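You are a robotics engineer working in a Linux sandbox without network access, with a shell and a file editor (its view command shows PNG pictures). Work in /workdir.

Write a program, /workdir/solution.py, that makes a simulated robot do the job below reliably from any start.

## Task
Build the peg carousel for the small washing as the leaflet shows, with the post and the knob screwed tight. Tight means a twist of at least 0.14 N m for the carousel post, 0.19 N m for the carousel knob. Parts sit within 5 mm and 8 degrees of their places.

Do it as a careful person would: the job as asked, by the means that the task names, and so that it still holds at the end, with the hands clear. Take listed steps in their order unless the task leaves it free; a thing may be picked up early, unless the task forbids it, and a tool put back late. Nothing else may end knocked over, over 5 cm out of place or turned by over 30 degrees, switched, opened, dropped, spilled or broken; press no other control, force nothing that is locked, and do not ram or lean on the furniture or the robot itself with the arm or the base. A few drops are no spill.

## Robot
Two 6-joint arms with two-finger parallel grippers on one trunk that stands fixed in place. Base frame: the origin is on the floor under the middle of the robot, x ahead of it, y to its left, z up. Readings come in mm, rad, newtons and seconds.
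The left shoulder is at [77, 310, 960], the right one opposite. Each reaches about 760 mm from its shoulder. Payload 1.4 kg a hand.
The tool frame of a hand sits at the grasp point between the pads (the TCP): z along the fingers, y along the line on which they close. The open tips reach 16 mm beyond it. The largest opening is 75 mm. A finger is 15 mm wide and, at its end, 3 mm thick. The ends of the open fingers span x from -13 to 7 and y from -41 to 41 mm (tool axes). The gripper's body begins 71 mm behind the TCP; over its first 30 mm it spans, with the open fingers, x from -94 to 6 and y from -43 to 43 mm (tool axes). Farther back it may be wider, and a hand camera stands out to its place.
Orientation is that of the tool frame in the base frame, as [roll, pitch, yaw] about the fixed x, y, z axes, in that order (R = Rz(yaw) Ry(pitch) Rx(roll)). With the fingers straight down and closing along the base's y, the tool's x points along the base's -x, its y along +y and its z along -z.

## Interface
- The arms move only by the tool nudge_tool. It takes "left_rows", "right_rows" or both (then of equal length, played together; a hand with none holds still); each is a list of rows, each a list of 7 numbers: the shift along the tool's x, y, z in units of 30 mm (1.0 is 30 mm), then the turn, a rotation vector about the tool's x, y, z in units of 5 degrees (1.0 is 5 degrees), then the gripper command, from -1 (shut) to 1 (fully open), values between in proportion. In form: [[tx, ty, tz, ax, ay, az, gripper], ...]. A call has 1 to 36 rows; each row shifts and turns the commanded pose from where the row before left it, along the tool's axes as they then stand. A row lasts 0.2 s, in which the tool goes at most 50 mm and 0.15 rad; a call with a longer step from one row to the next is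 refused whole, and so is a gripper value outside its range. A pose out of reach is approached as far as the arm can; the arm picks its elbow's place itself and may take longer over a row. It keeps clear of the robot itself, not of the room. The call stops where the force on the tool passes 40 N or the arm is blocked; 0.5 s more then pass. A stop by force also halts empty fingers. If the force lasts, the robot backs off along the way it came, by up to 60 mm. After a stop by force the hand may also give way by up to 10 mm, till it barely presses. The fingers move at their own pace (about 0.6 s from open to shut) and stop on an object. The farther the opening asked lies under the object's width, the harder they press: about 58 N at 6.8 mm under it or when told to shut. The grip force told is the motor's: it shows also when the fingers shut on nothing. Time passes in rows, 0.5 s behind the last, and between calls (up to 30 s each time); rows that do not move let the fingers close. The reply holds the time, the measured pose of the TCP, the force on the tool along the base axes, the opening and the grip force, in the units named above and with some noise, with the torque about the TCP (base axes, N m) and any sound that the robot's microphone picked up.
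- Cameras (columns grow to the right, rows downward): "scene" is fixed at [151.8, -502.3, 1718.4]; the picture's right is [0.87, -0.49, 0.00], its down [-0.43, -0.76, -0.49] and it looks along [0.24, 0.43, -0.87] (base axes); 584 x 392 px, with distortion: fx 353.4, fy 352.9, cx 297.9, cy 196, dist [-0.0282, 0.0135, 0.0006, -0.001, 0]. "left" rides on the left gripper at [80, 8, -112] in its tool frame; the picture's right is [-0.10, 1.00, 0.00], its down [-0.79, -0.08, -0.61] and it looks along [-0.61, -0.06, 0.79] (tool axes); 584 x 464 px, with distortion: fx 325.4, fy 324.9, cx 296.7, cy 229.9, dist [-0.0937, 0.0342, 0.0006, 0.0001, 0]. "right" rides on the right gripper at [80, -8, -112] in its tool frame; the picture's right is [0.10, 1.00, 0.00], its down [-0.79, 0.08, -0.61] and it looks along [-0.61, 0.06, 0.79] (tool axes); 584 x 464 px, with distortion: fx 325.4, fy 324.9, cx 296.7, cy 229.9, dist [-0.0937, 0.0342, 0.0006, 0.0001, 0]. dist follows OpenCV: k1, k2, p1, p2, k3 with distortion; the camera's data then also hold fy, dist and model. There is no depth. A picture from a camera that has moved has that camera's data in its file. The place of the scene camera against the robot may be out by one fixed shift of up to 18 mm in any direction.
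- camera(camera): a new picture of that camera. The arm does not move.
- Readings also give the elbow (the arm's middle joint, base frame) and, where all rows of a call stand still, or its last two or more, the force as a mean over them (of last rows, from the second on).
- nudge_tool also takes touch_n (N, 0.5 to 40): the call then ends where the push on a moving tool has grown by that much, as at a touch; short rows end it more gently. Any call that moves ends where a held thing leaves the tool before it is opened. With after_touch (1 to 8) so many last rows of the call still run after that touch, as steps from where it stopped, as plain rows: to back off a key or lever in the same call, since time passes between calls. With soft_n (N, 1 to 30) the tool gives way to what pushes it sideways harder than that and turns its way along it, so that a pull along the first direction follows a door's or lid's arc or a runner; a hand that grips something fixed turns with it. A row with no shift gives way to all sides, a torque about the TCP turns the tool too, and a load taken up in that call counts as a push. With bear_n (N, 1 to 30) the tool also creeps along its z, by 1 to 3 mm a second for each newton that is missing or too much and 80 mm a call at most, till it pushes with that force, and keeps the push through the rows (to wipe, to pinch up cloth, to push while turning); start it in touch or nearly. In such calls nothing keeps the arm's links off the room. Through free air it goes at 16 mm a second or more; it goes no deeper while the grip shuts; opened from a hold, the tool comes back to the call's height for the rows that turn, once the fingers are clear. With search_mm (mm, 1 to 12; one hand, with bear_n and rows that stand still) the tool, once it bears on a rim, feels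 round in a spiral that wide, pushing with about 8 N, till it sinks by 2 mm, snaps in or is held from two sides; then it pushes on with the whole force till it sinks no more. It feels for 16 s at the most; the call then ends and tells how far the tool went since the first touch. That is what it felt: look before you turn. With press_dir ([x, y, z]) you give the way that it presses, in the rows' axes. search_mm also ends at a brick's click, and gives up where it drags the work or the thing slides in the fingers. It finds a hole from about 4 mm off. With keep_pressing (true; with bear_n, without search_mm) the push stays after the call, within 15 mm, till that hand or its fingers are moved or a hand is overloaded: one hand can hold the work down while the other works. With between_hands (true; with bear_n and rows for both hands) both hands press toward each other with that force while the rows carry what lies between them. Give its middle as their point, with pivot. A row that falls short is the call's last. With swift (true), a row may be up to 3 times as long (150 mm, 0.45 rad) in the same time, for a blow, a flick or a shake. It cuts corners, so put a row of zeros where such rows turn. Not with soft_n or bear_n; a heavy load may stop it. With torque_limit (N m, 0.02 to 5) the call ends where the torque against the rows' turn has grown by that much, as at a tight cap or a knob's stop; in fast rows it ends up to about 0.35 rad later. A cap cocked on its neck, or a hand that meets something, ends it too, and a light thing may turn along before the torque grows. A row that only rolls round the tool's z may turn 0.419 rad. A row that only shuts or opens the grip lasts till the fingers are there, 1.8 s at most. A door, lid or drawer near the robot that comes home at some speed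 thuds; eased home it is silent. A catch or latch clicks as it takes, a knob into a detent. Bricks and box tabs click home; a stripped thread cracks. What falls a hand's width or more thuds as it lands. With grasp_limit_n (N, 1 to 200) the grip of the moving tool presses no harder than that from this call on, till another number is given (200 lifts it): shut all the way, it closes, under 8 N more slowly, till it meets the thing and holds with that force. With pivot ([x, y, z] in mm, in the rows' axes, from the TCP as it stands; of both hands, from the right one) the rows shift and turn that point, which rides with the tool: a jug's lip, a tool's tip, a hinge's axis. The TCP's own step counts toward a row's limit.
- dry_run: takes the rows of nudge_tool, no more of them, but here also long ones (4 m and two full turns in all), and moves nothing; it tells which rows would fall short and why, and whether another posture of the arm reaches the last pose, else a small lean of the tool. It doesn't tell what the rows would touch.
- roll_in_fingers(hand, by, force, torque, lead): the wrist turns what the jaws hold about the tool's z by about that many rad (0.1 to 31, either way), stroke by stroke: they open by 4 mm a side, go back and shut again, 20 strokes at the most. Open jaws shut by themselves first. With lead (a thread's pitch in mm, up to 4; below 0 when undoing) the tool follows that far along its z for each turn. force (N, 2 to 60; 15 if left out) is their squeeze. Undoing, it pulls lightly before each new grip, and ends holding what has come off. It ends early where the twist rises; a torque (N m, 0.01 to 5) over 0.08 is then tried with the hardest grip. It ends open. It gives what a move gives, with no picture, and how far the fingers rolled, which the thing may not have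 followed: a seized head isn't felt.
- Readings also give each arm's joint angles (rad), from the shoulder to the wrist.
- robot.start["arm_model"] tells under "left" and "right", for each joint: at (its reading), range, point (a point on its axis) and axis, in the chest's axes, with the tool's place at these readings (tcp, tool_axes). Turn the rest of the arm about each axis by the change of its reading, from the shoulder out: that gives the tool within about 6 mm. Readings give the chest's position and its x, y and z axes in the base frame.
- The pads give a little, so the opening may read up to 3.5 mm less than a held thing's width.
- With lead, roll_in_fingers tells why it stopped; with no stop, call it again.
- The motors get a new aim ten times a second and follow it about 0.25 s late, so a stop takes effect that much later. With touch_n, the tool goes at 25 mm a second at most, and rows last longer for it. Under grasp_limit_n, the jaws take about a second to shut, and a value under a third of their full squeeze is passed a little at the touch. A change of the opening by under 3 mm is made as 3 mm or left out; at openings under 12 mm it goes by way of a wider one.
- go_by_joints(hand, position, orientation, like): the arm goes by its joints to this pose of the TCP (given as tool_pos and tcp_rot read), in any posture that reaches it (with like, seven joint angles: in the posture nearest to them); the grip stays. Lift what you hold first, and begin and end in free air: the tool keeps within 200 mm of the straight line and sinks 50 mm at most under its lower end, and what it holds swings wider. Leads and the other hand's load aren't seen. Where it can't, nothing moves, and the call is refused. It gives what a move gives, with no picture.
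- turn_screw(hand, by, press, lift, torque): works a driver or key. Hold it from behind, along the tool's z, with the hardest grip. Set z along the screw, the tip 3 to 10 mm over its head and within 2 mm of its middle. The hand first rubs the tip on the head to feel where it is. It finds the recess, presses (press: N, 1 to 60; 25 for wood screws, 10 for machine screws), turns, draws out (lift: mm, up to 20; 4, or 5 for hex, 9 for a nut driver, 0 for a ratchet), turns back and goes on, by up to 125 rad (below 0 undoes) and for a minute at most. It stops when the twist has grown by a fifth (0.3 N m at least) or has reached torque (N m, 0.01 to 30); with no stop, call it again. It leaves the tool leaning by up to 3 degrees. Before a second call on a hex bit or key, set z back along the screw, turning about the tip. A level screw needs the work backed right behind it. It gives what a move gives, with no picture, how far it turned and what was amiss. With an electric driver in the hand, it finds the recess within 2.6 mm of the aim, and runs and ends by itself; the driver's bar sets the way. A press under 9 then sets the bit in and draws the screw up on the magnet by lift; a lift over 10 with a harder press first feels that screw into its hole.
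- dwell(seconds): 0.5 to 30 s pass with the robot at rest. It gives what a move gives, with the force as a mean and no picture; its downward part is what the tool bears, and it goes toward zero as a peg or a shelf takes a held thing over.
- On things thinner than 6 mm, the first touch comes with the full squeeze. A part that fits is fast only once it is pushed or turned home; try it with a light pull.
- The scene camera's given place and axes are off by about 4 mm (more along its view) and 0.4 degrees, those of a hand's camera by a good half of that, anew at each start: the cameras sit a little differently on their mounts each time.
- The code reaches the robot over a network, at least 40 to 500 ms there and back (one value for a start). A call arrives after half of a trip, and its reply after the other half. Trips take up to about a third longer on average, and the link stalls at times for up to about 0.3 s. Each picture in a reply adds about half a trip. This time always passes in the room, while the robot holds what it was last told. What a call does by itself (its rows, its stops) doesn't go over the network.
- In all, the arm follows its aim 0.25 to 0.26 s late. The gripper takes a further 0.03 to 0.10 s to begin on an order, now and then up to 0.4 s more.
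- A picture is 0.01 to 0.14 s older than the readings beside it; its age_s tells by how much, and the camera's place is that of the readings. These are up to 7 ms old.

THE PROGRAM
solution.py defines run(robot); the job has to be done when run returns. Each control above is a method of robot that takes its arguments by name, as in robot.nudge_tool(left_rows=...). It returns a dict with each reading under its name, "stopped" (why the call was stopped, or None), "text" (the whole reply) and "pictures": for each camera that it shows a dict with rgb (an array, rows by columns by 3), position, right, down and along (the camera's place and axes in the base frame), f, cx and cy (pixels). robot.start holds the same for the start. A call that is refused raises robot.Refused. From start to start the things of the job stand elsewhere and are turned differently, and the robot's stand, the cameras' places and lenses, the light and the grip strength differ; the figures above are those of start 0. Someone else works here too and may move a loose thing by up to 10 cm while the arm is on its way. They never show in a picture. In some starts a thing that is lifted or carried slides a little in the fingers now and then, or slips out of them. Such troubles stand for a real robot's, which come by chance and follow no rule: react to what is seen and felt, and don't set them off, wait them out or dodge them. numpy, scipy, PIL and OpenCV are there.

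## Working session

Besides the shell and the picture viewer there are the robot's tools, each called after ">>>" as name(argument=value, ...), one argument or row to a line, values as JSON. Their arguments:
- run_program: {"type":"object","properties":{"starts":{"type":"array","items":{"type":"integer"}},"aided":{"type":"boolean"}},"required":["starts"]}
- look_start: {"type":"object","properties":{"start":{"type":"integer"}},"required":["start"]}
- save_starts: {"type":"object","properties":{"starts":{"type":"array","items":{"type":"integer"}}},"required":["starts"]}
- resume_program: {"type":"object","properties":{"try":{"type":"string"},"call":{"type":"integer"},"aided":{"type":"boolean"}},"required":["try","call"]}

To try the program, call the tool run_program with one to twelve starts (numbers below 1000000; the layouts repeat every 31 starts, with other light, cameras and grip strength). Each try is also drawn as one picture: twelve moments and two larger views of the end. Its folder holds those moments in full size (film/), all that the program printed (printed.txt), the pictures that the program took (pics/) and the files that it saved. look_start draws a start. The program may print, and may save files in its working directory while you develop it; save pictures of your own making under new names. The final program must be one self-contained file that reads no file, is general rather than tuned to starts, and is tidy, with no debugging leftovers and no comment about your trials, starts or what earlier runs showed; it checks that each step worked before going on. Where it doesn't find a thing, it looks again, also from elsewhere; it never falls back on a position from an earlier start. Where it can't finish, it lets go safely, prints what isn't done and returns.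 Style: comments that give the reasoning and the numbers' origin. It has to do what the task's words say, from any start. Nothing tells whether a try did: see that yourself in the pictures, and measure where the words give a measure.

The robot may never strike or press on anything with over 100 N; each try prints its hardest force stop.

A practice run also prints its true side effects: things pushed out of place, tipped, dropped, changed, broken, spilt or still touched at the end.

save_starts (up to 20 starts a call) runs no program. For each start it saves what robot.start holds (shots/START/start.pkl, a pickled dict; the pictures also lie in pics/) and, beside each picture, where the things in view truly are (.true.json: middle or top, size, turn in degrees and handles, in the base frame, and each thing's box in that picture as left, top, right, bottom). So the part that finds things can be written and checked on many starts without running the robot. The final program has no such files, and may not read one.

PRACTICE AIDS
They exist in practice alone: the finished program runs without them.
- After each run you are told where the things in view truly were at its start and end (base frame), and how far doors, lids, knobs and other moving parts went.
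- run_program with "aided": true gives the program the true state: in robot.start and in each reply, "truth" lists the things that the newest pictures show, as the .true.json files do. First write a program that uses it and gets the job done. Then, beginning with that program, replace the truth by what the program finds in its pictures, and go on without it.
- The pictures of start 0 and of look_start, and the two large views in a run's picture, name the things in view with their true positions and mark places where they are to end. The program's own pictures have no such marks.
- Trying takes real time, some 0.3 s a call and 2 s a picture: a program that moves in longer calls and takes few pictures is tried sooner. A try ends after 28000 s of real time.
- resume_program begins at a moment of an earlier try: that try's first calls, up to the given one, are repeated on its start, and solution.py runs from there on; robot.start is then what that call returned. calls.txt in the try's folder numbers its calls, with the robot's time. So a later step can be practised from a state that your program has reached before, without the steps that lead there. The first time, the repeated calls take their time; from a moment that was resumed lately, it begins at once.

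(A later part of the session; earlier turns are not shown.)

```bash
cd /workdir/dev; cat src/h_job.py
```

```text
# ----------------------------------------------------------------------------------- the job

ORDER = ("dish", "post", "hub", "arm", "disc", "knob", "peg")
# For each screwed part: the twist (N m) that the task asks for, and the length of its thread as the pictures show it sink.
SCREWED = {"post": (0.14, 6.0), "knob": (0.19, 7.2)}
PITCH = 1.25
# For each part: what it sits on, and how high on that.
STACK = {"dish": ("foot", 20), "post": ("foot", 24), "hub": ("post", 150), "disc": ("hub", 38), "knob": ("post", 202)}


class Builder(Mover):
    """The steps of the leaflet."""
    # Spots that cover the table as far as the hands reach, with the middle of each hand's half first.
    SPOTS = {"left": [(370, 490), (500, 490), (280, 490), (400, 620), (400, 360), (460, 220), (560, 350), (540, 630), (300, 200)],
             "right": [(370, -110), (480, 20), (280, -110), (520, -130), (380, -240), (480, 180), (300, 20), (520, -260)]}

    def __init__(self, robot):
        super().__init__(robot)
        self.done = set()  # the foot once it is placed, the screwed parts once they are tight, and the inspection
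        self.turned = dict.fromkeys(SCREWED, 0)

    # Finding

    def missing(self):
        counts = {**KIT, **dict.fromkeys(TRAYS, 1)}
        return [kind for kind, count in counts.items() if len(self.world.all(kind, doubted=False)) < count]

    def scan(self, hand, spot, distance, least_share, heading):
        """Looks at a spot and searches the picture for all that is missing; tells where it isn't sure."""
        try:
            if abs(hand.other.tool()[1, 3] - spot[1]) < 330:
                self.make_way(hand)
            self.watch(hand, np.array([*spot[:2], TRAY_Z + 15]), distance, 0, heading)
        except NoWay:
            return []
        picture = self.rig.shoot(hand)
        self.world.see(picture, hand.side, self.rig.openings(), most=30)
        finder = Finder(self.world, picture, hand.side, self.rig.openings(), least_share)
        finder.find_all()
        note("missing", self.missing(), np.array(finder.hints).round())
        return finder.hints

    def explore(self, hand, kinds, spots, least_share=0.8):
        """Views these spots, and from nearer whatever they hint at, till none of kinds is missing."""
        followed = []
        for spot in spots:
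            distance = 280
            while spot is not None and set(kinds) & set(self.missing()):
                ahead = least_share > 0.7 and distance == 280  # the first views show the parts' long sides
                hints = self.scan(hand, spot, distance, least_share, 0 if ahead else None)
                hints = [p for p in hints if np.linalg.norm(p - BASES[hand.side]) < 650
                         and all(np.linalg.norm(p - q) > 60 for q in followed)]
                spot, distance = next(iter(hints), None), 210
                followed += hints[:1]

    def survey(self):
        """The hands keep over the post's height till it is found, as all other parts are low."""
        world, left, right = self.world, self.hands["left"], self.hands["right"]
        self.explore(right, ("dish", "hub", "disc", "peg", "post", "foot"), self.SPOTS["right"])
        for post in world.all("post", unseen=True):
            self.scan(right, post.T[:3, 3], 280, 0.8, None)
        if world.all("post", doubted=False):
            world.charted = TABLE_Z + 80
            self.fence()
        if world.one("foot"):  # seen by both hands, it ties their errors together
            self.scan(left, world.one("foot").T[:3, 3], 260, 0.8, 0)
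        self.explore(left, ("arm", "knob", "foot"), self.SPOTS["left"])
        for hand in (left, right):
            self.explore(hand, self.missing(), self.SPOTS[hand.side], 0.5)
        if not all(world.one(kind) for kind in ("foot", "post", "peg tray")):
            raise Trouble("not found: " + ", ".join(self.missing()))
        self.fence()
        world.charted = TABLE_Z

    def fence(self):
        """The leaflet stands behind the foot, beyond the trays; a wall along their far edges keeps the hands off it."""
        world = self.world
        far = max(apply(t.T, t.shape.corners)[:, 0].max() for t in world.things if t.kind in (*TRAYS, "foot"))
        T = at(far + 5, world.one("foot").T[1, 3] if world.one("foot") else 200, TABLE_Z)
        world.reset(world.one("leaflet") or world.add("leaflet", T, np.zeros((6, 6))), T, np.zeros((6, 6)))

    def search(self):
        """Finds again what was moved or dropped: round where it was last, then all over the table."""
        world = self.world
        for thing in [t for t in world.things if t.doubted]:
            spot = thing.T[:3, 3]
            nearer = sorted(self.hands.values(), key=lambda h: np.linalg.norm(spot - BASES[h.side]))
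            for hand, turned in ((nearer[0], 0), (nearer[0], 50), (nearer[0], -50), (nearer[1], 0)):
                if thing in world.things and thing.doubted:
                    hints = self.scan(hand, spot, 270, 0.7, bearing(spot - BASES[hand.side]) + turned)
                    self.explore(hand, [thing.kind], hints[:1], 0.6)
            for hand in nearer:
                self.explore(hand, [thing.kind], self.SPOTS[hand.side], 0.5)
        for thing in [t for t in world.things if t.doubted]:
            thing.doubted, thing.unseen = False, True  # the work goes on if a part went in and is nowhere else
            if not thing.fitted:
                world.remove(thing)
        for peg in world.all("peg", turn_known=False):
            if not peg.lies():
                self.read_turn(peg)

    def read_turn(self, peg):
        """Tells how a peg that stands free is turned, from near by and from up to four sides."""
        first, merits = peg.T, np.zeros(len(PEG_TURNS))
        for hand in itertools.islice(self.view_free(apply(peg.T, (0, 0, 25)), 170, 45), 4):
            picture, = self.rig.look([hand], peg)
            merits += self.world.turn_merits(picture, hand.side, self.rig.openings(), peg, yaw_of(inv(first) @ peg.T))
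            best = PEG_TURNS[merits.argmax()]
            note("turn", merits)
            self.world.twist(peg, best - yaw_of(inv(first) @ peg.T))
            if merits.max() > merits[np.abs(wrap(PEG_TURNS - best, 180)) > 20].max() + 0.15:
                return

    def view_free(self, point, distance, pitch):
        """Yields a free hand each time it has got to a new view of a point."""
        hands = sorted((h for h in self.hands.values() if not h.held), key=lambda h: np.linalg.norm(point - h.tool()[:3, 3]))
        for turned, hand in itertools.product((0, 55, -55), hands):
            try:
                self.watch(hand, point, distance, pitch, bearing(point - BASES[hand.side]) + turned)
            except NoWay:
                continue
            yield hand

    def locate(self):
        """Makes sure of where the carousel stands and how it is turned."""
        for hand in self.view_free(self.world.one("dish").T[:3, 3] + 110 * UP, 290, 20):
            if self.world.relocate(self.rig.shoot(hand), hand.side, self.rig.openings()):
                return
        raise Trouble("the carousel can't be made out")

    def confirm(self, thing):
        """Makes sure that a part has stayed in its seat; if no view shows it there, it is searched for."""
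        views = self.view_free(apply(thing.T, thing.shape.middle), 210, 35)
        while not thing.sight and (hand := next(views, None)):
            self.rig.look([hand], thing, *self.world.carousel()[:2])
        if not thing.sight:
            thing.doubted = True
            self.search()
            if thing not in self.world.things:
                raise Trouble(f"the {thing.kind} has come off")

    def inspect(self):
        """Makes sure that all pegs still hang in their eyes; the knob holds the other parts."""
        self.locate()
        for peg in [t for t in self.world.all("peg") if not t.sight]:
            self.confirm(peg)
        self.done.add("inspection")

    # The foot

    def place_foot(self):
        """The arms are short, so the foot is slid to where both hands reach all that has to go on it."""
        self.search()
        world, foot = self.world, self.world.one("foot")
        if foot is None:
            raise Trouble("the foot can't be found")
        room = [(t.shape, inv(t.T)) for t in world.things if t is not foot]

        def effort(T):
            total = 0
            for kind, z in (("dish", 20), ("post", 30), ("hub", 174), ("disc", 212), ("knob", 232), ("arm", 178), ("peg", 162)):
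                out = {"arm": 31 - TENON_X, "peg": 31 - TENON_X + EYE_X}.get(kind, 0)
                seats = [T @ at(z=z, yaw=yaw) @ at(out) for yaw in range(0, 360, 20)]
                costs = [[c.min() for _, _, c in self.costs(hand, world.all(kind), seats)] for hand in self.hands.values()]
                costs = np.minimum(np.min(costs, 0), [150 if t.lies() else 1000 for t in world.all(kind)])
                total += costs.max(initial=0) + costs.sum() / 6
            # The carousel is 150 mm in radius, and beside it the hand needs 85 mm to get down to the last parts.
            nearest = min((apart(T, t.T) for t in world.all("peg") + world.all("arm")), default=235)
            return total + max(235 - nearest, 0) + 0.03 * apart(T, foot.T)

        def way_clear(T):
            rim = foot.shape.skin[foot.shape.skin[:, 2] < 20][::3]
            points = np.concatenate([apply(P, rim) for P in between(foot.T, T)])
            return all(shape.distance(apply(back, points)).min() > 4 for shape, back in room)

        places = [T for T in self.free_places(foot, [at(yaw=yaw_of(foot.T))], 20) if T[2, 3] == TABLE_Z and way_clear(T)]
        efforts = [effort(T) for T in places + [foot.T]]
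        goal = (places + [foot.T])[np.argmin(efforts)]
        note("foot", foot.T[:2, 3], goal[:2, 3], min(efforts), efforts[-1], len(places))
        if apart(goal, foot.T) > 15:
            self.drag_foot(goal)
        self.done.add("foot")

    def drag_foot(self, goal):
        """Slides the foot by its stud. It takes about 12 N, at which the soft arm trails by some 50 mm."""
        world, foot = self.world, self.world.one("foot")
        plan = self.plan([foot], [Target(world, None, goal)])
        if plan is None:
            raise Trouble("no hand can slide the foot")
        hand, _, grasp, _ = plan
        self.grip(hand, foot, grasp)
        aim = world.place(foot)
        for _ in range(6):
            rest = (goal[:3, 3] - world.place(foot)[:3, 3]) * [1, 1, 0]
            if np.linalg.norm(rest) < 8 or not hand.holds():
                break
            aim = moved(aim, rest)
            hand.slide(raised(aim, 10) @ grasp.T, 10)

        def here():
            return at(*world.place(foot)[:2, 3], TABLE_Z, yaw_of(world.place(foot)))

        for _ in range(2):  # takes the pull off, so that the hand doesn't spring on when it opens
            hand.slide(here() @ grasp.T, 10)
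        world.reset(foot, here(), spread([3, 3, 0.05], [0.03, 0.03, 0.01]))
        self.let_go(hand)
        self.rig.look([hand], foot)
        foot.doubted = not foot.sight
        if foot.doubted or apart(foot.T, goal) > 20:
            raise Trouble("the foot didn't get to its place")

    # Mounting

    def targets(self, kind):
        """The free places for a kind of part, with the hub spun by each angle that it may be."""
        world, spins, toll = self.world, (0,), 30
        if kind == "arm":
            places = [(world.one("hub"), T @ at(-TENON_X, 0, 4)) for T in SOCKETS]
            spins = range(-170, 181, 10) if world.all("arm", fitted=True) else spins
        elif kind == "peg":  # should the knob clamp the hub, a spin the other way would undo the screws
            places = [(arm, at(EYE_X, 0, -16, yaw)) for arm in world.all("arm") for yaw in (0, 180)]
            spins, toll = range(-180, 1, 10), 60
        else:
            height = STACK[kind][1] + (SCREWED[kind][1] if kind in SCREWED else 0)
            places = [(world.one(STACK[kind][0]), at(z=height, yaw=yaw)) for yaw in range(0, 360, 15)]
        targets = []
        for parent, T in places:
            gap = min((apart(parent.T @ T, t.T) for t in world.all(kind, fitted=True)), default=50)
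            if gap > 20:  # arms side by side leave room at the other sockets for a hand that comes level
                targets += [Target(world, parent, T, a, (toll + abs(a) / 5) * (a != 0) + 10 * (kind == "arm" and gap > 110))
                            for a in spins]
        return targets

    def choices(self, kind):
        """The loose parts to choose from, in groups. A lying arm goes in as early as it can, while there is room."""
        loose = self.world.all(kind, fitted=False)

        def covers(upper, lower):
            points = np.concatenate([apply(raised(lower.T, z), lower.shape.skin) for z in (6, 14, 22, 30)])
            return upper is not lower and upper.shape.distance(apply(inv(upper.T), points)).min() < 3

        lying = [t for t in loose if t.lies()]
        free = [t for t in lying if not any(covers(upper, t) for upper in loose)]
        above = [t for t in loose if t not in lying and any(covers(t, lower) for lower in lying)]
        standing = [t for t in loose if t not in lying]
        return [group for group in ([free] if self.world.all("arm", fitted=True) else []) + [above, standing, free, lying] if group]

    def fetch(self, kind):
        """Takes a part that can then be brought to a free place, spinning the hub or re-laying the part if need be."""
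        for _ in range(8):
            self.search()
            targets = self.targets(kind)
            for things in self.choices(kind):
                plan = self.plan(things, targets) or self.plan_relay(things, targets)
                if plan:
                    break
            else:
                raise Trouble(f"no {kind} is to be found where a hand can take it")
            hand, thing, grasp, target = plan
            if target.spin:
                self.spin(target.spin)
                continue
            self.take(hand, thing, grasp)
            if target.parent:
                return hand
            self.set_down(hand, target.T)
        raise Trouble(f"the {kind} can't be brought within reach")

    def plan_relay(self, things, targets):
        """A plan that lays a part down at a free place, from where a hand can then bring it to one of targets."""
        for thing in things:
            rest = at(z=-self.world.floor(thing.T[:3, 3])) @ at(*-thing.T[:2, 3]) @ thing.T
            if not thing.lies() and thing.kind in ("peg", "post"):
                continue  # they would topple
            rest = RESTS["arm"][2][0] if thing.kind == "arm" and not thing.lies() else rest
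            yaws = range(0, 360, 30) if thing.kind in ("arm", "peg", "post") else (0,)
            ghosts = [Thing(thing.kind, T, None) for T in self.free_places(thing, [at(yaw=a) @ rest for a in yaws], 45)]
            if not ghosts:
                continue
            hands, extra = self.hands.values(), np.array([[target.cost] for target in targets])
            second = np.min([[(c + extra).min() for _, _, c in self.costs(h, ghosts, [t.T for t in targets])] for h in hands], 0)
            first = np.min([next(self.costs(h, [thing], [g.T for g in ghosts]))[2].min(1) for h in hands], 0)
            for k in np.argsort(first + second)[:40]:
                if first[k] + second[k] < np.inf and self.plan([ghosts[k]], targets, ignore=[thing]):
                    plan = self.plan([thing], [Target(self.world, None, ghosts[k].T)])
                    if plan:
                        note("relay", ghosts[k].T[:3, 3])
                        return plan
        return None

    def best_target(self, hand):
        """The easiest free place for the part as it now sits in the fingers."""
        thing, drop = hand.held, HEIGHTS[hand.held.kind][1]
        local, options, targets = cached(hand_balls, round(hand.width + 16)), [], self.targets(thing.kind)
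        if thing.kind == "arm":  # its tenon has 3 degrees of play, which may bring a socket within reach
            targets += [Target(self.world, t.parent, t.seat, 0, t.cost + 30 * abs(lean), lean)
                        for t in targets if not t.spin for lean in (-2.4, -1.2, 1.2, 2.4)]
        for target in targets:
            T = target.T @ inv(thing.T)
            poses = [raised(T, 3), raised(T, 3) @ BACK, raised(T, drop)]
            if thing.kind in SCREWED:  # a place from which the thread can be started is better
                target.cost += min(strain(hand, [target.T @ at(yaw=-45) @ inv(thing.T)]), 50)
            options.append((strain(hand, poses, 0.012) + target.cost + 50 * (target.spin != 0) + self.whim(), poses, target))
        least, best, plan_spin = np.inf, None, functools.cache(self.plan_spin)
        for cost, poses, target in sorted(options, key=lambda o: o[0]):
            if cost < least and all(Room(hand, (), (), target.spin).clearance(hand.joints(T), local) > 0 for T in poses):
                cost += self.drawback(hand, target, thing.kind, inv(thing.T))
                if cost < least and (not target.spin or plan_spin(target.spin)):
                    least, best = cost, target
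        if best is None:
            raise NoWay(f"the {thing.kind} sits so in the fingers that it can't be brought in")
        note("target", least, best.spin, tilt_of(best.lean), best.drawbacks[hand])
        return best

    def mount(self, kind):
        world = self.world
        hand = next((h for h in self.hands.values() if h.held), None) or self.fetch(kind)
        thing, target = hand.held, self.best_target(hand)
        for _ in range(3):
            if target.spin:
                self.spin(target.spin)
                target = self.best_target(hand)
        if target.spin:
            raise NoWay(f"no place for the {kind} comes within reach")
        parent, seat, insertion = target.parent, target.seat, Insertion(self, hand, target, *HEIGHTS[kind][1:])
        self.misses.append((hand, target.T))  # the list is cleared once the step is done
        insertion.run()
        if kind in SCREWED:
            with contextlib.suppress(NoWay):
                self.park(hand.other)  # the turn needs the room
                insertion.eyes = [hand]
            self.turned[kind] = self.start_thread(hand, parent.T @ raised(seat, -2))
        world.fasten(thing, parent, seat)
        self.let_go(hand)
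        self.rig.look(insertion.eyes, thing, *insertion.guides)
        note("after", thing.sight, to_step(inv(parent.T @ seat) @ thing.T) / [1, 1, 1, DEG, DEG, DEG])
        self.confirm(thing)

    # Screwing

    def start_thread(self, hand, T):
        """Turns the held part on as far as the wrist goes, so that it can't topple when it is let go."""
        room, local = Room(hand), cached(hand_balls, round(hand.width + 16))
        poses = (T @ at(yaw=-angle) @ inv(hand.held.T) for angle in range(0, 121, 4))
        poses = list(itertools.takewhile(lambda P: strain(hand, (P, P @ BACK)) < np.inf and all(
            room.clearance(hand.joints(Q), local) > 0 for Q in (P, P @ BACK)), poses))
        note("start thread", 4 * len(poses))
        if len(poses) < 4:
            return 0
        hand.glide(poses + poses[-1:])
        return 4 * (len(poses) - 1)

    def plan_strokes(self, thing):
        """The hand, pitch and headings (falling, as a screw is tightened) of the longest clear stroke."""
        best = (0,)
        centre, local = at(*thing.T[:3, 3]), cached(hand_balls, ROUND_GRIPS[thing.kind][0] + 14)
        for hand, pitch in itertools.product(self.hands.values(), range(0, 51, 5)):
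            room = Room(hand, [thing], ())
            headings = bearing(centre[:3, 3] - BASES[hand.side]) + np.arange(90, -91, -6)

            def free(heading):
                T = centre @ round_grip(thing.kind, heading, pitch)
                return strain(hand, (T, raised(T, 12), raised(T, -10))) < np.inf and room.clearance(hand.joints(T), local) > 0.5

            for usable, run in itertools.groupby(headings, free):
                run = list(run)
                if usable and len(run) - pitch / 10 > best[0]:
                    best = (len(run) - pitch / 10, hand, pitch, run)
        if best[0] < 2:
            raise Trouble(f"no hand can turn the {thing.kind}")
        return best[1:]

    def screw(self, kind):
        """Runs a part down in long strokes, and once the twist rises, turns it on in small steps till it is tight.

        The robot's own stop on torque is too coarse for twists as small as its joints' friction. So the twist is read
        at rest after each piece of a stroke, less what it read while the thread ran free.
        """
        world, thing = self.world, self.world.one(kind)
        (twist_asked, length), width = SCREWED[kind], ROUND_GRIPS[kind][0]
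        guides = world.all("dish") + world.all("disc", fitted=True)
        hand, pitch, headings = self.plan_strokes(thing)
        note("strokes", hand.side, pitch, headings[0], headings[-1])
        middle, twists = headings[len(headings) // 2], []

        def grasp(heading, press=0):
            return at(*thing.T[:3, 3] - press * UP) @ round_grip(kind, heading, pitch)

        def stroke(start, end, pace, press=0):
            if hand.glide([grasp(h, press) for h in np.linspace(start, end, 2 + int(abs(end - start) / pace))[1:]]):
                raise Trouble("the hand met something")

        def look():
            """The knob drags the arms round, so they are left out."""
            self.rig.look([hand], *guides, thing, most=0 if kind == "knob" else 8)
            if not any(guide.sight for guide in guides):
                raise Trouble("the carousel isn't where it was")

        def rest():
            """The mm of thread that should be left."""
            return max(length - PITCH * self.turned[kind] / 360, 0)

        def tighten():
            """One stroke with shut fingers; tells where it ended and whether the part is tight."""
            heading, snug = headings[0], False
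            while heading > headings[-1] and len(twists) < 30:
                angle = min(5 if snug else 20 if rest() < 1.6 else 90, heading - headings[-1])
                # The bare foot turns along at about 0.1 N m; each mm of pressing (2 N) adds some 0.03 N m to that.
                press = (min(5 + 0.7 * len(twists), 10) if snug else 2.5) if kind == "post" else 0.5
                stroke(heading, heading - angle, 2 if snug else 7.5, press)
                heading, self.turned[kind] = heading - angle, self.turned[kind] + angle
                twist = hand.reading("ft_torque")[2] - np.median(hand.idle_twists)
                note("piece", self.turned[kind], twist, hand.reading("ft_torque"), hand.reading("contact_force"))
                if rest() > 1.6:
                    hand.idle_twists.append(hand.reading("ft_torque")[2])
                elif snug or twist > 0.09:  # a free run scatters by 0.04 N m
                    twists.append(twist)
                    # Where the pads slip before the full margin is reached, the mean of several readings has to do.
                    if twist > twist_asked + (0.06 if snug else 0.14) or len(twists) > 12 and np.mean(twists[-6:]) > twist_asked + 0.015:
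                        return heading, True
                    snug = twist > 0.09
            return heading, False

        self.make_way(hand)
        hand.travel(raised(grasp(middle), 12), 75)
        look()
        self.confirm(thing)
        hand.asked = width + 16
        hand.arrive(grasp(middle))
        heading, most = middle, max(self.turned[kind], 360 * length / PITCH) + 720
        while self.turned[kind] < most and len(twists) < 30:
            stroke(heading, headings[0], 7.5)
            hand.set_opening(0)
            if abs(hand.reading("opening") - width + 1) > 3.2:
                raise Trouble(f"the fingers missed the {kind}")
            heading, tight = tighten()
            hand.set_opening(75 if tight else width + 16)
            thing.seat = at(z=STACK[kind][1] + (0 if tight else rest()))
            world.shaken(3 if twists else 1, 5)
            if tight:
                print(f"The {kind} is tight at {twists[-1]:.2f} N m.")
                self.done.add(kind)
                hand.slide(hand.tool() @ BACK)
                for arm in world.all("arm", fitted=True):  # the clamp has levelled them
                    arm.T = arm.parent.T @ arm.seat
                return self.locate()
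            look()
            note("height", thing.T[:3, 3])
        raise Trouble(f"the {kind} doesn't get tight")

    # The whole

    def recover(self, give_back):
        """After a trouble: notes what was dropped, frees the hands and, if so told, puts back what they hold."""
        world = self.world
        for hand in self.hands.values():
            if self.failures > 1:  # a false fit may have misled the filter, so it gets some doubt back
                world.forget(hand.side, slice(0, 21), 0.99, world.PRIOR[:21])
            thing = hand.held
            if thing:
                self.rig.look([hand])
                if not hand.holds() or thing.sight is False and thing.kind == "dish":
                    T = world.place(thing)
                    world.reset(thing, at(*T[:2, 3], world.floor(T[:3, 3]), yaw_of(T)), spread([5, 5, 0.5], [1, 1, 5]))
                    thing.doubted, thing = True, None
            if thing is None and hand.asked < 10:
                hand.set_opening(hand.reading("opening") + 16)
            if Room(hand, (), ()).clearance(world.joints[hand.side], hand.outline()) < 4:
                T = raised(hand.tool(), HEIGHTS[thing.kind][1]) if thing else hand.tool() @ BACK
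                if hand.reaches(T):
                    hand.slide(T, 6)
        if world.all("dish", fitted=True):
            with contextlib.suppress(Trouble):
                self.locate()
        for hand in self.hands.values():
            if hand.held and give_back:
                self.give_back(hand)

    def next_step(self):
        """The name and the doing of the first step of the leaflet that isn't done."""
        if "foot" not in self.done:
            return "placing the foot", self.place_foot
        for kind in ORDER:
            if len(self.world.all(kind, fitted=True)) < KIT[kind]:
                return f"fitting the {kind}", lambda: self.mount(kind)
            if kind in SCREWED and kind not in self.done:
                return f"tightening the {kind}", lambda: self.screw(kind)
        return None if "inspection" in self.done else ("the last look", self.inspect)

    def build(self):
        self.survey()
        for _ in range(70):  # there are 21 steps
            if not self.next_step():
                return
            name, step = self.next_step()
            note("=====", name)
            try:
                step()
                self.failures, self.misses = 0, []
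            except Trouble as trouble:
                print(f"{name}: {trouble}")
                note("TROUBLE", trouble)
                self.failures += 1
                if self.failures == 8:
                    return
                with contextlib.suppress(Trouble):
                    self.recover(give_back=self.failures % (2 if isinstance(trouble, NoWay) else 4) == 0)

    def finish(self):
        """Puts down what is still held, takes the hands away and tells what is left to do."""
        for hand in self.hands.values():
            with contextlib.suppress(Trouble):
                if hand.held:
                    self.recover(give_back=True)
        for hand in [*self.hands.values()] * 2:  # one may have to wait for the other
            with contextlib.suppress(Trouble):
                self.park(hand)
        unseen = ", ".join(t.kind for t in self.world.things if t.unseen)
        if self.next_step():
            print(f"Not done: {self.next_step()[0]} and all after it.")
        else:
            print(f"Fitted, but not to be seen in its place: {unseen}." if unseen else "The carousel is built.")


def run(robot):
    builder = Builder(robot)
    try:
        builder.build()
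    except (Trouble, robot.Refused) as trouble:
        print(f"Stopped: {trouble}")
    builder.finish()


def note(*words):
    pass
```

```bash
cd /workdir/dev; cat src/g_moves.py
```

```text
# --------------------------------------------------------------------------- taking and fitting

# For each round part: the width that is gripped, the height (on the part) of the fingers' lowest
# corner, and how far beyond the TCP the pads meet the part's axis.
ROUND_GRIPS = {"foot": (6.2, 24.8, 12.5), "post": (14, 162, 2), "hub": (24, 29, 8), "disc": (36, 4.5, 12),
               "knob": (34, 3, 9), "peg": (21, 48.5, 10)}
# For each part: how far it is drawn up to come free, how high over its seat it can be carried in, and
# how high over its seat the close fit begins.
HEIGHTS = {"foot": (5, 5, 0), "dish": (30, 30, 4), "post": (60, 32, 2), "hub": (25, 72, 52), "arm": (35, 36, 22),
           "disc": (20, 34, 10), "knob": (25, 22, 2), "peg": (38, 62, 50)}
HOLDER_DEPTHS = {"post": 40, "peg": 23.8}  # these stand in holders on their tray
BACK = at(z=-32)  # so far a hand stays back along its fingers before it takes and after it lets go
DISH_SLANT = 24.4  # its wall goes out by 10 mm in 22 mm
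AHEAD_RAYS = ((12, 0), (28, 0))
SIDE_RAYS = AHEAD_RAYS + ((18, -25), (18, 25))


def leading_point(kind):
    """The point of a part that goes into its seat first."""
    return np.array([TENON_X * (kind == "arm"), 0, 0])


def round_grip(kind, heading, pitch, depth=None):
    _, floor, usual = ROUND_GRIPS[kind]
    depth = depth or usual
    height = floor + (16 - depth) * np.cos(pitch * DEG) + 6 * abs(np.sin(pitch * DEG))
    return at(z=height) @ pointing(heading, pitch) @ at(z=-depth)


class Grasp:
    """A hand's pose T in a part's frame, the width that it meets there and how wide it opens for it.

    Where the hand can only get there leaning, it comes at the pose first; the pads then turn the part true.
    """

    def __init__(self, T, width, cost, first=None, spare=16):
        self.T, self.width, self.cost, self.opening = T, width, cost + 3 * (16 - spare), width + spare
        self.first = T if first is None else first


def grasps(kind, lying):
    """The ways to take a part. Steep hands see more and hang their camera higher; a dropped part may lie in a tight spot."""
    found = []
    if kind == "arm" and lying:  # across the bar's height; the fingers' lowest corner stays 1 mm over the floor
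        for side, heading, x, pitch, spare in itertools.product((-90, 90), (0, 180), (-10, 22), range(-50, 51, 10), (16, 8)):
            depth = 16 - (5.5 - 6.5 * abs(np.sin(pitch * DEG))) / np.cos(pitch * DEG)
            T = at(x, 0, 28.3) @ turn(x=side) @ pointing(heading, pitch) @ at(z=-depth)
            found.append(Grasp(T, 11.4, abs(pitch), spare=spare))
    elif kind == "arm":
        for heading, x, pitch, lean in itertools.product((0, 180), (-15, 10), range(-20, 51, 10), (0, -6, 6, -12, 12)):
            T = at(x, 0, 28) @ pointing(heading, pitch) @ at(z=-8)
            found.append(Grasp(T, 9.7, abs(pitch) + 5 * abs(lean) + x / 5, at(z=28) @ turn(x=lean) @ at(z=-28) @ T))
    elif kind == "dish":
        for pitch, heading, s in itertools.product(range(0, 61, 10), range(0, 360, 15), (-1, 1)):
            T = at(yaw=heading) @ at(0, s * 61.5, 15.5) @ turn(x=-s * DISH_SLANT) @ pointing(0, pitch) @ at(z=-11)
            found.append(Grasp(T, 2.9, pitch))
    elif lying:  # slanting, so that the hand is over the table before and over the part after
        for pitch, heading, spare in itertools.product(range(-90, 91, 10), range(0, 360, 90), (16, 8)):
            found.append(Grasp(round_grip(kind, heading, pitch, 11.5), ROUND_GRIPS[kind][0], abs(pitch), spare=spare))
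    else:  # over the low parts the camera only just clears the trays' holders, so these get more choice
        headings = np.arange(0, 360, 7.5 if kind in ("knob", "disc") else 15)
        for pitch, heading, rise in itertools.product((0, 10, 20, *range(30, 61, 5)), headings, (0, 6) if kind == "knob" else (0,)):
            found.append(Grasp(at(z=rise) @ round_grip(kind, heading, pitch), ROUND_GRIPS[kind][0], pitch + 5 * rise))
    return found


def strain(hand, poses, spare=0.04):
    """A cost that grows towards the joints' ends, infinite out of reach: the worst of some tool poses (or arrays)."""
    q = hand.world.rough_joints(hand.side, np.array(poses))
    room = hand.world.joint_room(hand.side, q)
    cost = 2 / np.maximum(room, 0.04) + 8 * q[..., 5] ** 2 + 15 * q[..., 4] ** 2 + 40 * np.maximum(1.1 - q[..., 2], 0) ** 2
    # A part may sit 2 degrees or 5 mm off in the fingers. That takes 0.08 rad of a joint's room, and more
    # where the elbow is nearly straight or the wrist is bent far aside.
    give = np.minimum(room * np.minimum(2 * np.cos(q[..., 4]), 1), 0.4 * (q[..., 2] - JOINT_LOW[2]))
    cost += 1400 * np.clip(0.08 - give, 0, 0.05)
    return np.where(room > spare, cost, np.inf).max(0)


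class Target:
    """Where a part is to go: a seat in a parent's frame (the base frame for None), once the hub is spun so far."""

    def __init__(self, world, parent, seat, spin=0, cost=0, lean=0):
        self.parent, self.seat, self.spin, self.cost = parent, seat, spin, cost
        self.lean = turn(x=lean)  # the part goes in leaning, within the play of its fit
        self.T = seat if parent is None else world.spun(parent, spin) @ seat @ self.lean
        self.drawbacks = {}  # an extra cost for each hand, once it is worked out


def view_poses(side, distance, pitch, rays):
    """Tool poses from which a camera sees the origin, with the directions of these views and what they cost.

    rays tell where in the picture it may show, as angles from the fingers' direction: up (from 35 degrees
    on the gripper is in the way) and to the side.
    """
    found = []
    for turned, tipped, far, (up, aside) in itertools.product(range(-105, 106, 15), range(0, 51, 10), (1, 1.25, 1.6, 2.1), rays):
        ray = (turn(y=-up) @ turn(x=aside))[:3, 2]
        T = pointing(turned, tipped) @ at(*-MOUNTS[side][:3, 3] - far * distance * ray)
        found.append((T, T[:3, :3] @ ray, 0.7 * abs(tipped + up - 20 - pitch) + 70 * far + 0.4 * abs(aside)))
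    return [np.array(column) for column in zip(*found)]


class Mover:
    """Takes parts and fits them onto or into others."""

    def __init__(self, robot):
        self.rig = Rig(robot)
        self.world, self.hands = self.rig.world, self.rig.hands
        self.failures = 0  # of the present step
        self.misses = []  # the hands and places of its failed insertions

    def whim(self, shape=None):
        """An extra cost by chance that grows with each failure of a step, so that another way is tried."""
        return self.rig.random.uniform(0, 25 * self.failures, shape)

    def costs(self, hand, things, targets):
        """For each thing: its grasps, and the cost of carrying it to each of targets with each of them."""
        lift, drop, _ = HEIGHTS[things[0].kind]
        putting = {}
        for thing in things:
            ways = cached(grasps, thing.kind, thing.lies())
            if thing.lies() not in putting:
                T = np.array(targets)[:, None] @ np.array([grasp.T for grasp in ways])
                putting[thing.lies()] = strain(hand, (T, T @ BACK, at(z=drop) @ T)) + [grasp.cost for grasp in ways]
            T = thing.T @ np.array([grasp.first for grasp in ways])
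            yield thing, ways, putting[thing.lies()] + strain(hand, (T, T @ BACK, at(z=lift) @ T))

    def drawback(self, hand, target, kind, grip):
        """What it costs to fit a part that is gripped so where that has failed, or where no camera can watch from the side."""
        if hand not in target.drawbacks and target.parent:
            _, drop, rim = HEIGHTS[kind]
            point, T = apply(target.T, leading_point(kind) + rim * UP), raised(target.T, drop) @ grip
            views = self.views(hand.other, point, 190, 40, SIDE_RAYS)
            blind = not any(self.clear_views(hand.other, views, Room(hand.other, (), [hand.joints(T)], target.spin)))
            target.drawbacks[hand] = 200 * blind + 150 * sum(h is hand and apart(P, target.T) < 40 for h, P in self.misses)
        return target.drawbacks.get(hand, 0)

    def plan(self, things, targets, ignore=()):
        """The easiest (hand, thing, grasp, target) that is in reach and clear at both ends; None if there is none."""
        lift, drop, _ = HEIGHTS[things[0].kind]
        options, rooms, known = [], {}, {}
        for hand in self.hands.values():
            for thing, ways, costs in self.costs(hand, things, [target.T for target in targets]):
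                costs = costs + [[target.cost] for target in targets] + self.whim(costs.shape)
                options += [(costs[k, g], hand, thing, ways[g], targets[k]) for k, g in np.argwhere(costs < np.inf)]

        def cramp(hand, grasp, place):
            """A cost for little room at a thing or a target, infinite for none; the part may sit some mm off in the fingers."""
            if (hand, grasp, place) not in known:
                taking = isinstance(place, Thing)
                T, height = (place.T @ grasp.first, lift) if taking else (raised(place.T, 3) @ grasp.T, drop)
                if (hand, place) not in rooms:
                    rooms[hand, place] = Room(hand, [*ignore, *([place] if taking else things)], (), 0 if taking else place.spin)
                local, gap = cached(hand_balls, round(grasp.opening if taking else grasp.width + 16)), 3
                for P in (T, T @ BACK, raised(T, height / 2), raised(T, height)):
                    gap = min(gap, rooms[hand, place].clearance(hand.joints(P), local)) if gap > 0.5 else gap
                known[hand, grasp, place] = (3 - gap) * (4 if taking else 12) if gap > 0.5 else np.inf
            return known[hand, grasp, place]

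        least, best = np.inf, None
        for cost, hand, thing, grasp, target in sorted(options, key=lambda o: o[0]):
            if cost >= least or len(known) > 4000:  # each check takes some ms
                break
            for place in (thing, target):
                cost += cramp(hand, grasp, place) if cost + target.drawbacks.get(hand, 0) < least else np.inf
            if cost < least and (cost := cost + self.drawback(hand, target, thing.kind, grasp.T)) < least:
                least, best = cost, (hand, thing, grasp, target)
        note("plan", least, best and (best[0].side, best[1].kind, "grasp", best[2].cost, "spin", best[3].spin), len(known))
        return best

    def park(self, hand):
        """Takes a hand out of the other's way, to its own side."""
        s = 1 if hand.side == "left" else -1
        T = pose(pointing(s * 35, 15)[:3, :3], (260, s * 480, 1020))
        if apart(hand.tool(), T) > 40:
            hand.travel(T, None if hand.held else 75)

    def make_way(self, hand):
        """Parks the other hand; this one goes first where it is in the way of that."""
        try:
            self.park(hand.other)
        except NoWay:
            self.park(hand)
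            self.park(hand.other)

    def go(self, hand, T, opening=None, berth=300):
        """Travels to T. The other hand is parked first if it is within berth of that place or blocks the way."""
        if np.linalg.norm(hand.other.tool()[:3, 3] - T[:3, 3]) > berth:
            with contextlib.suppress(NoWay):
                return hand.travel(T, opening)
        self.make_way(hand)
        hand.travel(T, opening)

    def approach(self, hand, thing, grasp):
        """Brings the open fingers round a thing, looking twice on the way."""
        self.go(hand, thing.T @ grasp.first @ BACK, grasp.opening)
        self.rig.look([hand], thing)
        seen = thing.sight
        if seen:
            hand.arrive(thing.T @ grasp.first @ at(z=-20), onward=hand.tool()[:3, 2])
            self.rig.look([hand], thing)
        if not seen or thing.doubted:
            thing.doubted = not thing.fitted
            raise Trouble(f"the {thing.kind} isn't where it was")
        if hand.slide(thing.T @ grasp.first, 7):
            raise Trouble("the hand met something")

    def grip(self, hand, thing, grasp):
        self.approach(hand, thing, grasp)
        # The pads pass on up to 1.5 times their squeeze, should a peg catch in its holder.
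        hand.set_opening(0, **({"grasp_limit_n": 40} if thing.kind == "peg" else {}))
        if abs(hand.reading("opening") - grasp.width + 1) > 3.2:
            thing.doubted = True
            raise Trouble(f"the fingers missed the {thing.kind}")
        hand.width, hand.home = grasp.width, inv(self.world.one("peg tray").T) @ thing.T
        thing.T = thing.T @ grasp.first @ inv(grasp.T)
        self.world.take(thing, hand.side, spread(0.7, 1.5))

    def take(self, hand, thing, grasp):
        free = thing.T[2, 3] + HEIGHTS[thing.kind][0]
        self.grip(hand, thing, grasp)
        hand.slide(raised(hand.tool(), HEIGHTS[thing.kind][0]), 7)
        self.world.loosen([thing], spread(0.5, 1.5), np.eye(4))
        self.look_at_load(hand, [hand])
        if thing.kind in HOLDER_DEPTHS and (slid := free - self.world.place(thing)[2, 3]) > 7:  # it would drag the tray along
            hand.slide(raised(hand.tool(), slid), 7)
        note("in hand", to_step(grasp.T @ thing.T) / [1, 1, 1, DEG, DEG, DEG])

    def look_at_load(self, hand, eyes, *focus):
        if not hand.holds():
            raise Trouble(f"the {hand.held.kind} slipped out of the fingers")
        return self.rig.look(eyes, *focus)

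    def let_go(self, hand):
        hand.set_opening(hand.width + 16)
        hand.slide(hand.tool() @ BACK)

    def set_down(self, hand, T):
        """Puts what a hand holds down at a rest pose."""
        thing, lift = hand.held, HEIGHTS[hand.held.kind][0]
        self.go(hand, raised(T, lift + 5) @ inv(thing.T))
        for _ in range(2):
            self.look_at_load(hand, [hand])
            hand.arrive(raised(T, lift - 8) @ inv(thing.T), thing.T[:3, 3])
        hand.slide(T @ inv(thing.T), 5, touch_n=8)
        self.leave(hand, T)

    def leave(self, hand, T):
        """Lets go of a part that rests at T."""
        thing = hand.held
        self.world.reset(thing, T, spread([2, 2, 0.5], [1.5, 1.5, 3 if thing.kind in YAW_SIGMA or tilt_of(T) > 45 else 0.01]))
        self.let_go(hand)
        self.rig.look([hand], thing)
        thing.doubted = not thing.sight

    def give_back(self, hand):
        """Puts what a hand holds back where it was; failing that, at a free place that the hand gets to."""
        thing, tray = hand.held, self.world.one("peg tray")
        with contextlib.suppress(NoWay):
            if thing.kind not in HOLDER_DEPTHS or tilt_of(hand.home) > 45:
                return self.set_down(hand, tray.T @ hand.home)
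            Insertion(self, hand, Target(self.world, tray, hand.home), HEIGHTS[thing.kind][0], HOLDER_DEPTHS[thing.kind]).run()
            return self.leave(hand, tray.T @ hand.home)
        rests = [at(yaw=yaw) @ rest for rest, _ in RESTS[thing.kind] for yaw in range(0, 360, 45)]
        for T in sorted(self.free_places(thing, rests, 60), key=lambda T: strain(hand, [T @ inv(thing.T)]))[:40]:
            q = hand.joints(T @ inv(thing.T))
            if joint_room(q) > 0.02 and Room(hand, (), ()).clearance(q, cached(hand_balls, round(hand.width + 16))) > 0:
                with contextlib.suppress(NoWay):
                    return self.set_down(hand, T)
        raise NoWay(f"the {thing.kind} can't be put down")

    def views(self, hand, point, distance, pitch, rays=AHEAD_RAYS):
        """(cost, tool pose, direction) for the views of a point from about that distance and pitch that are in reach."""
        poses, directions, costs = cached(view_poses, hand.side, distance, pitch, rays)
        frame = at(*point, bearing(point - BASES[hand.side]))
        costs = costs + strain(hand, [frame @ poses]) + self.whim(len(costs))
        return [(costs[k], frame @ poses[k], frame[:3, :3] @ directions[k]) for k in np.flatnonzero(costs < np.inf)]

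    @staticmethod
    def clear_views(hand, views, room):
        local = hand.outline(75)
        return (view for view in sorted(views, key=lambda v: v[0]) if room.clearance(hand.joints(view[1]), local) > 18)

    @staticmethod
    def take_view(hand, views):
        for _, T, ray in itertools.islice(views, 5):
            with contextlib.suppress(NoWay):
                if np.abs(to_step(inv(hand.tool()) @ T) * [1, 1, 1, 150, 150, 150]).max() > 10 or hand.asked < 75:
                    hand.travel(T, 75)
                return ray
        raise NoWay("no camera can get a view")

    def watch(self, hand, point, distance, pitch=0, heading=None):
        """Brings a hand's camera to where it sees a point from about that distance, pitch and heading."""
        heading = bearing(point - BASES[hand.side]) if heading is None else heading
        views = [(cost + 0.6 * abs(wrap(bearing(ray) - heading)), T, ray) for cost, T, ray in self.views(hand, point, distance, pitch)]
        self.take_view(hand, self.clear_views(hand, views, Room(hand)))

    def witness(self, hand, poses, points, across):
        """Brings a camera to where it sees these points crosswise to another view, and tells its direction.

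        The other hand will work at these poses; the points have to show with it at the first.
        """
        world, other, middle = self.world, hand.other, points.mean(0)
        joints = [other.joints(T) for T in poses]
        links = link_balls(*world.true_chain(other.side, joints[0])[1:])
        bodies = [(cached(hand_outline, round(other.reading("opening"))), poses[0])]
        bodies += [(t.shape, t.T) for t in world.things if t.fitted]

        def with_sight(cost, T, ray):
            back = inv(T @ world.mount(hand.side))
            hiding = [(shape, back @ P) for shape, P in bodies + [(cached(hand_outline, 75), T)]]
            shown = len(unhidden(apply(back, points), hiding)) / len(points)
            behind_arm = (cdist(np.linspace(inv(back)[:3, 3], middle, 12), links[:, :3]) < links[:, 3]).any()
            return cost + 150 * (1 - shown) + 500 * behind_arm, T, ray

        views = self.views(hand, middle, 190, 40, SIDE_RAYS)
        views = [(cost + 200 * (across @ ray) ** 2, T, ray) for cost, T, ray in views]
        views = itertools.islice(self.clear_views(hand, views, Room(hand, others=joints + [world.joints[other.side]])), 40)
        return self.take_view(hand, sorted(itertools.starmap(with_sight, views), key=lambda v: v[0]))

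    def plan_spin(self, angle):
        """(hand, arm, grasp, angle) for a free hand to turn the hub by as much of that angle as one sweep allows, or None."""
        world, axis = self.world, at(*self.world.one("hub").T[:3, 3])
        angles = np.linspace(0, angle, 2 + int(abs(angle) / 4))
        turns = np.array([axis @ at(yaw=a) @ inv(axis) for a in angles])
        options = []
        for hand, arm, grasp in itertools.product(self.hands.values(), world.all("arm", fitted=True), cached(grasps, "arm", False)):
            if np.allclose(grasp.first, grasp.T) and not hand.held:
                T = turns @ arm.T @ grasp.T
                costs = np.maximum.accumulate(strain(hand, (T, T @ BACK)))
                options += [(cost + grasp.cost - 2 * abs(angles[k]) + self.whim(), k, hand, arm, grasp) for k, cost in enumerate(costs)
                            if cost < np.inf and (abs(angles[k]) > 20 or k == len(angles) - 1)]
        for _, k, hand, arm, grasp in sorted(options, key=lambda o: o[0])[:600]:
            local = cached(hand_balls, round(grasp.opening))
            if all(Room(hand, [arm], (), angles[i]).clearance(hand.joints(turns[i] @ arm.T @ grasp.T @ back), local) > 2
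                   for i in (0, k, k // 2) for back in (np.eye(4), BACK)):
                return hand, arm, grasp, angles[k]
        return None

    def spin(self, angle):
        """Turns the hub towards that angle: open fingers take a fitted arm round."""
        world, plan = self.world, self.plan_spin(angle)
        if plan is None:
            raise NoWay("no hand can turn the hub")
        note("spin", angle, plan[3], plan[0].side)
        hand, arm, grasp, angle = plan
        self.approach(hand, arm, grasp)
        hand.set_opening(grasp.width + 5)
        axis = at(*world.one("hub").T[:3, 3])
        hand.glide([axis @ at(yaw=angle * t) @ inv(axis) @ arm.T @ grasp.T for t in eased(3 + int(abs(angle) / 4))])
        world.loosen(world.rotor(), spread(0, [0, 0, 2]), axis, at(yaw=angle))
        hand.width = grasp.width
        self.let_go(hand)
        world.shaken(0.5)
        self.rig.look([hand], arm, world.one("hub"))
        note("spun", yaw_of(world.one("hub").T))

    def free_places(self, thing, rests, step):
        """Poses on a grid at which a thing could rest, 12 mm from all else and within the span of the trays."""
        world = self.world
        corners = np.concatenate([apply(t.T, t.shape.corners) for t in world.things if t.kind in TRAYS])
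        low, high = corners.min(0)[:2], corners.max(0)[:2]
        bodies = [(t.shape, inv(world.place(t))) for t in world.things if t is not thing]
        for x, y, rest in itertools.product(np.arange(low[0], high[0], step), np.arange(low[1], high[1], step), rests):
            T = at(x, y, world.floor(np.array([x, y, 0]))) @ rest
            points = apply(T, thing.shape.skin[::1 + len(thing.shape.skin) // 60])
            points[:, 2] = np.maximum(points[:, 2], T[2, 3] - rest[2, 3] + 12)  # the floor itself is no obstacle
            if (points[:, :2] > low).all() and all(
                    shape.beyond(apply(back, points), 12) or shape.distance(apply(back, points)).min() > 12 for shape, back in bodies):
                yield T


class Insertion:
    """Brings the part that a hand holds into its seat, while the other hand's camera watches from the side."""
    # Where it keeps landing on the rim, the pictures err; then the aim goes round by about the fit's play.
    ROUND = 0.7 * np.array([(0, 0), (1, 0), (-1, 0), (0, 1), (0, -1), (0, 0)])  # for the tries after the first

    def __init__(self, mover, hand, target, drop, rim):
        self.mover, self.world, self.hand, self.thing = mover, mover.world, hand, hand.held
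        self.parent, self.seat, self.lean, self.drop, self.rim = target.parent, target.seat, target.lean, drop, rim
        self.hover = rim + (6 if self.thing.kind == "post" else 3)  # heights are known to 1 mm, the long post's to 2 mm
        self.level = max(rim - 3, 0)  # the way down turns the part a little; at this height it stands true
        self.lead = leading_point(self.thing.kind)
        self.slack = 3.5 if self.thing.kind == "peg" else 1.5  # a finger may meet the eye; the peg falls home when let go
        # The post and the foot are plain and soon hidden, so the parts on them stand in for them.
        self.guides = [self.parent] + [t for t in self.world.carousel() if t.kind in UNMISTAKABLE and t is not self.parent
                                       and self.parent.kind in ("foot", "post")]
        self.aside = np.zeros(2)  # is added to the aim
        self.eyes, self.view = [hand], None  # the best camera first, and the direction of the other hand's view
        self.pictures = []  # the newest

    def over(self, height):
        """The tool pose with the part that high over its seat."""
        return self.parent.T @ raised(self.seat, height) @ at(*self.aside) @ self.lean @ inv(self.thing.T)

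    def look(self, eyes):
        """Tells how far the leading point is from its seated place."""
        for hands in (eyes, self.eyes):
            self.pictures = self.mover.look_at_load(self.hand, hands, *self.guides, self.thing)
            if self.thing.sight:
                return apply(inv(self.parent.T @ self.seat) @ self.world.place(self.thing), self.lead) - self.lead
        raise Trouble(f"the {self.thing.kind} can't be made out in the fingers")

    def check_turn(self):
        """A wrong turn of a peg also fits, only worse; the right one leads by 0.1 or more where it shows at all."""
        merits = self.world.turn_merits(self.pictures[0], self.eyes[0].side, self.mover.rig.openings(), self.thing)
        note("turn", merits)
        if merits.max() > max(merits[np.abs(PEG_TURNS) < 20].max() + 0.07, 0.7):
            self.world.twist(self.thing, PEG_TURNS[merits.argmax()])
            raise Trouble("the peg sits turned in the fingers")

    def new_view(self):
        T, skin = self.over(self.hover), self.thing.shape.skin
        points = apply(T @ self.thing.T, skin[np.argsort(np.linalg.norm(skin - self.lead, axis=1))[:24]])
        across = points.mean(0) - (T @ self.world.mount(self.hand.side))[:3, 3] if self.view is None else self.view
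        with contextlib.suppress(NoWay):
            self.view = self.mover.witness(self.hand.other, [T, self.over(self.drop), self.over(0), self.over(0) @ BACK],
                                           points, across / np.linalg.norm(across))
            self.eyes = [self.hand.other, self.hand]
        note("view", self.view)

    def carry_in(self):
        self.mover.go(self.hand, self.over(self.drop), berth=0)
        self.new_view()
        if self.view is None:
            self.mover.park(self.hand.other)
        self.world.loosen([self.thing], spread([1, 0.1, 1], [0.3, 2, 0.3]), np.eye(4))  # it may have slid between the pads
        self.look(self.eyes)
        if not any(guide.sight for guide in self.guides):
            raise Trouble(f"the place for the {self.thing.kind} can't be made out")
        if self.thing.kind == "peg":
            self.check_turn()

    def align(self):
        """Practises the way down, ending over the rim, till the arm and the pictures agree on it."""
        for count in range(5):
            first = self.hand.arrivals == 0  # it may end 8 mm low
            self.hand.arrive(self.over(self.level), apply(self.thing.T, self.lead), short=self.hover - self.level + 7 * first)
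            miss = self.look(self.eyes if count < 2 or self.thing.kind == "post" else self.eyes[-1:])
            if self.thing.kind == "post" and count < 2:  # its own hand's camera looks along it, so it takes two side views
                self.new_view()
                miss = self.look(self.eyes[:1])
            note("hover", miss, "aside", self.aside)
            if np.linalg.norm(miss[:2] - self.aside) < 0.65 and abs(miss[2] - self.hover) < 1.5 and not first:
                return
        if np.linalg.norm(miss - np.r_[self.aside, self.hover]) > 3.5:
            raise Trouble(f"the {self.thing.kind} can't be lined up")

    def enter(self):
        """Creeps past the rim, and goes on to the seat if it is in. Tells where the part got to.

        Any other move turns some joints back, which shifts a part by up to 5 mm unless its seat guides it.
        """
        self.hand.creep(self.over(self.level), self.hover - self.level, 0.5 if self.rim > 6 else 2 + (self.hover - self.rim) / 3)
        if self.rim > 6:  # a push of 5 mm is about 10 N; the hub rocks by 3 mm under a peg
            self.hand.slide(self.over(self.rim - (7 if self.thing.kind == "peg" else 5)), 3)
            if self.thing.kind == "peg":
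                self.world.shaken(0)
        miss = self.look(self.eyes[:1])
        if self.thing.kind == "post":
            self.new_view()
            miss = self.look(self.eyes[:1])
        note("probe", miss, self.hand.reading("contact_force"))
        for push in range(3):
            if self.slack < miss[2] < self.rim - (4 if push else 2.2):
                self.hand.slide(self.over(self.slack - 3 - push), 5, touch_n=8 + 2 * push)
                miss = self.look(self.eyes[:1])
                note("pushed", miss, self.hand.reading("contact_force"))
        return miss

    def run(self):
        self.carry_in()
        drift = np.zeros(2)  # how far from its aim the part lands
        for tries, offset in enumerate(self.ROUND):
            self.align()
            miss = self.enter()
            if miss[2] < self.slack and np.linalg.norm(miss[:2]) < (6 if self.rim > 6 else 2.5):
                return
            self.hand.slide(self.over(self.rim + 10), 5)
            drift += 0.4 * (np.clip(miss[:2] - self.aside, -1.5, 1.5) - drift)
            self.aside = offset - drift
            self.world.loosen([self.thing], spread(0.3, [0.1, 1.5, 0.1]), np.eye(4))  # a push turns it between the pads
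            self.world.shaken(0.3, 1)
            if tries % 2 and self.thing.kind != "post":
                self.new_view()
                if self.thing.kind == "peg":
                    self.look(self.eyes)
                    self.check_turn()
        raise Trouble(f"the {self.thing.kind} doesn't go in")
```

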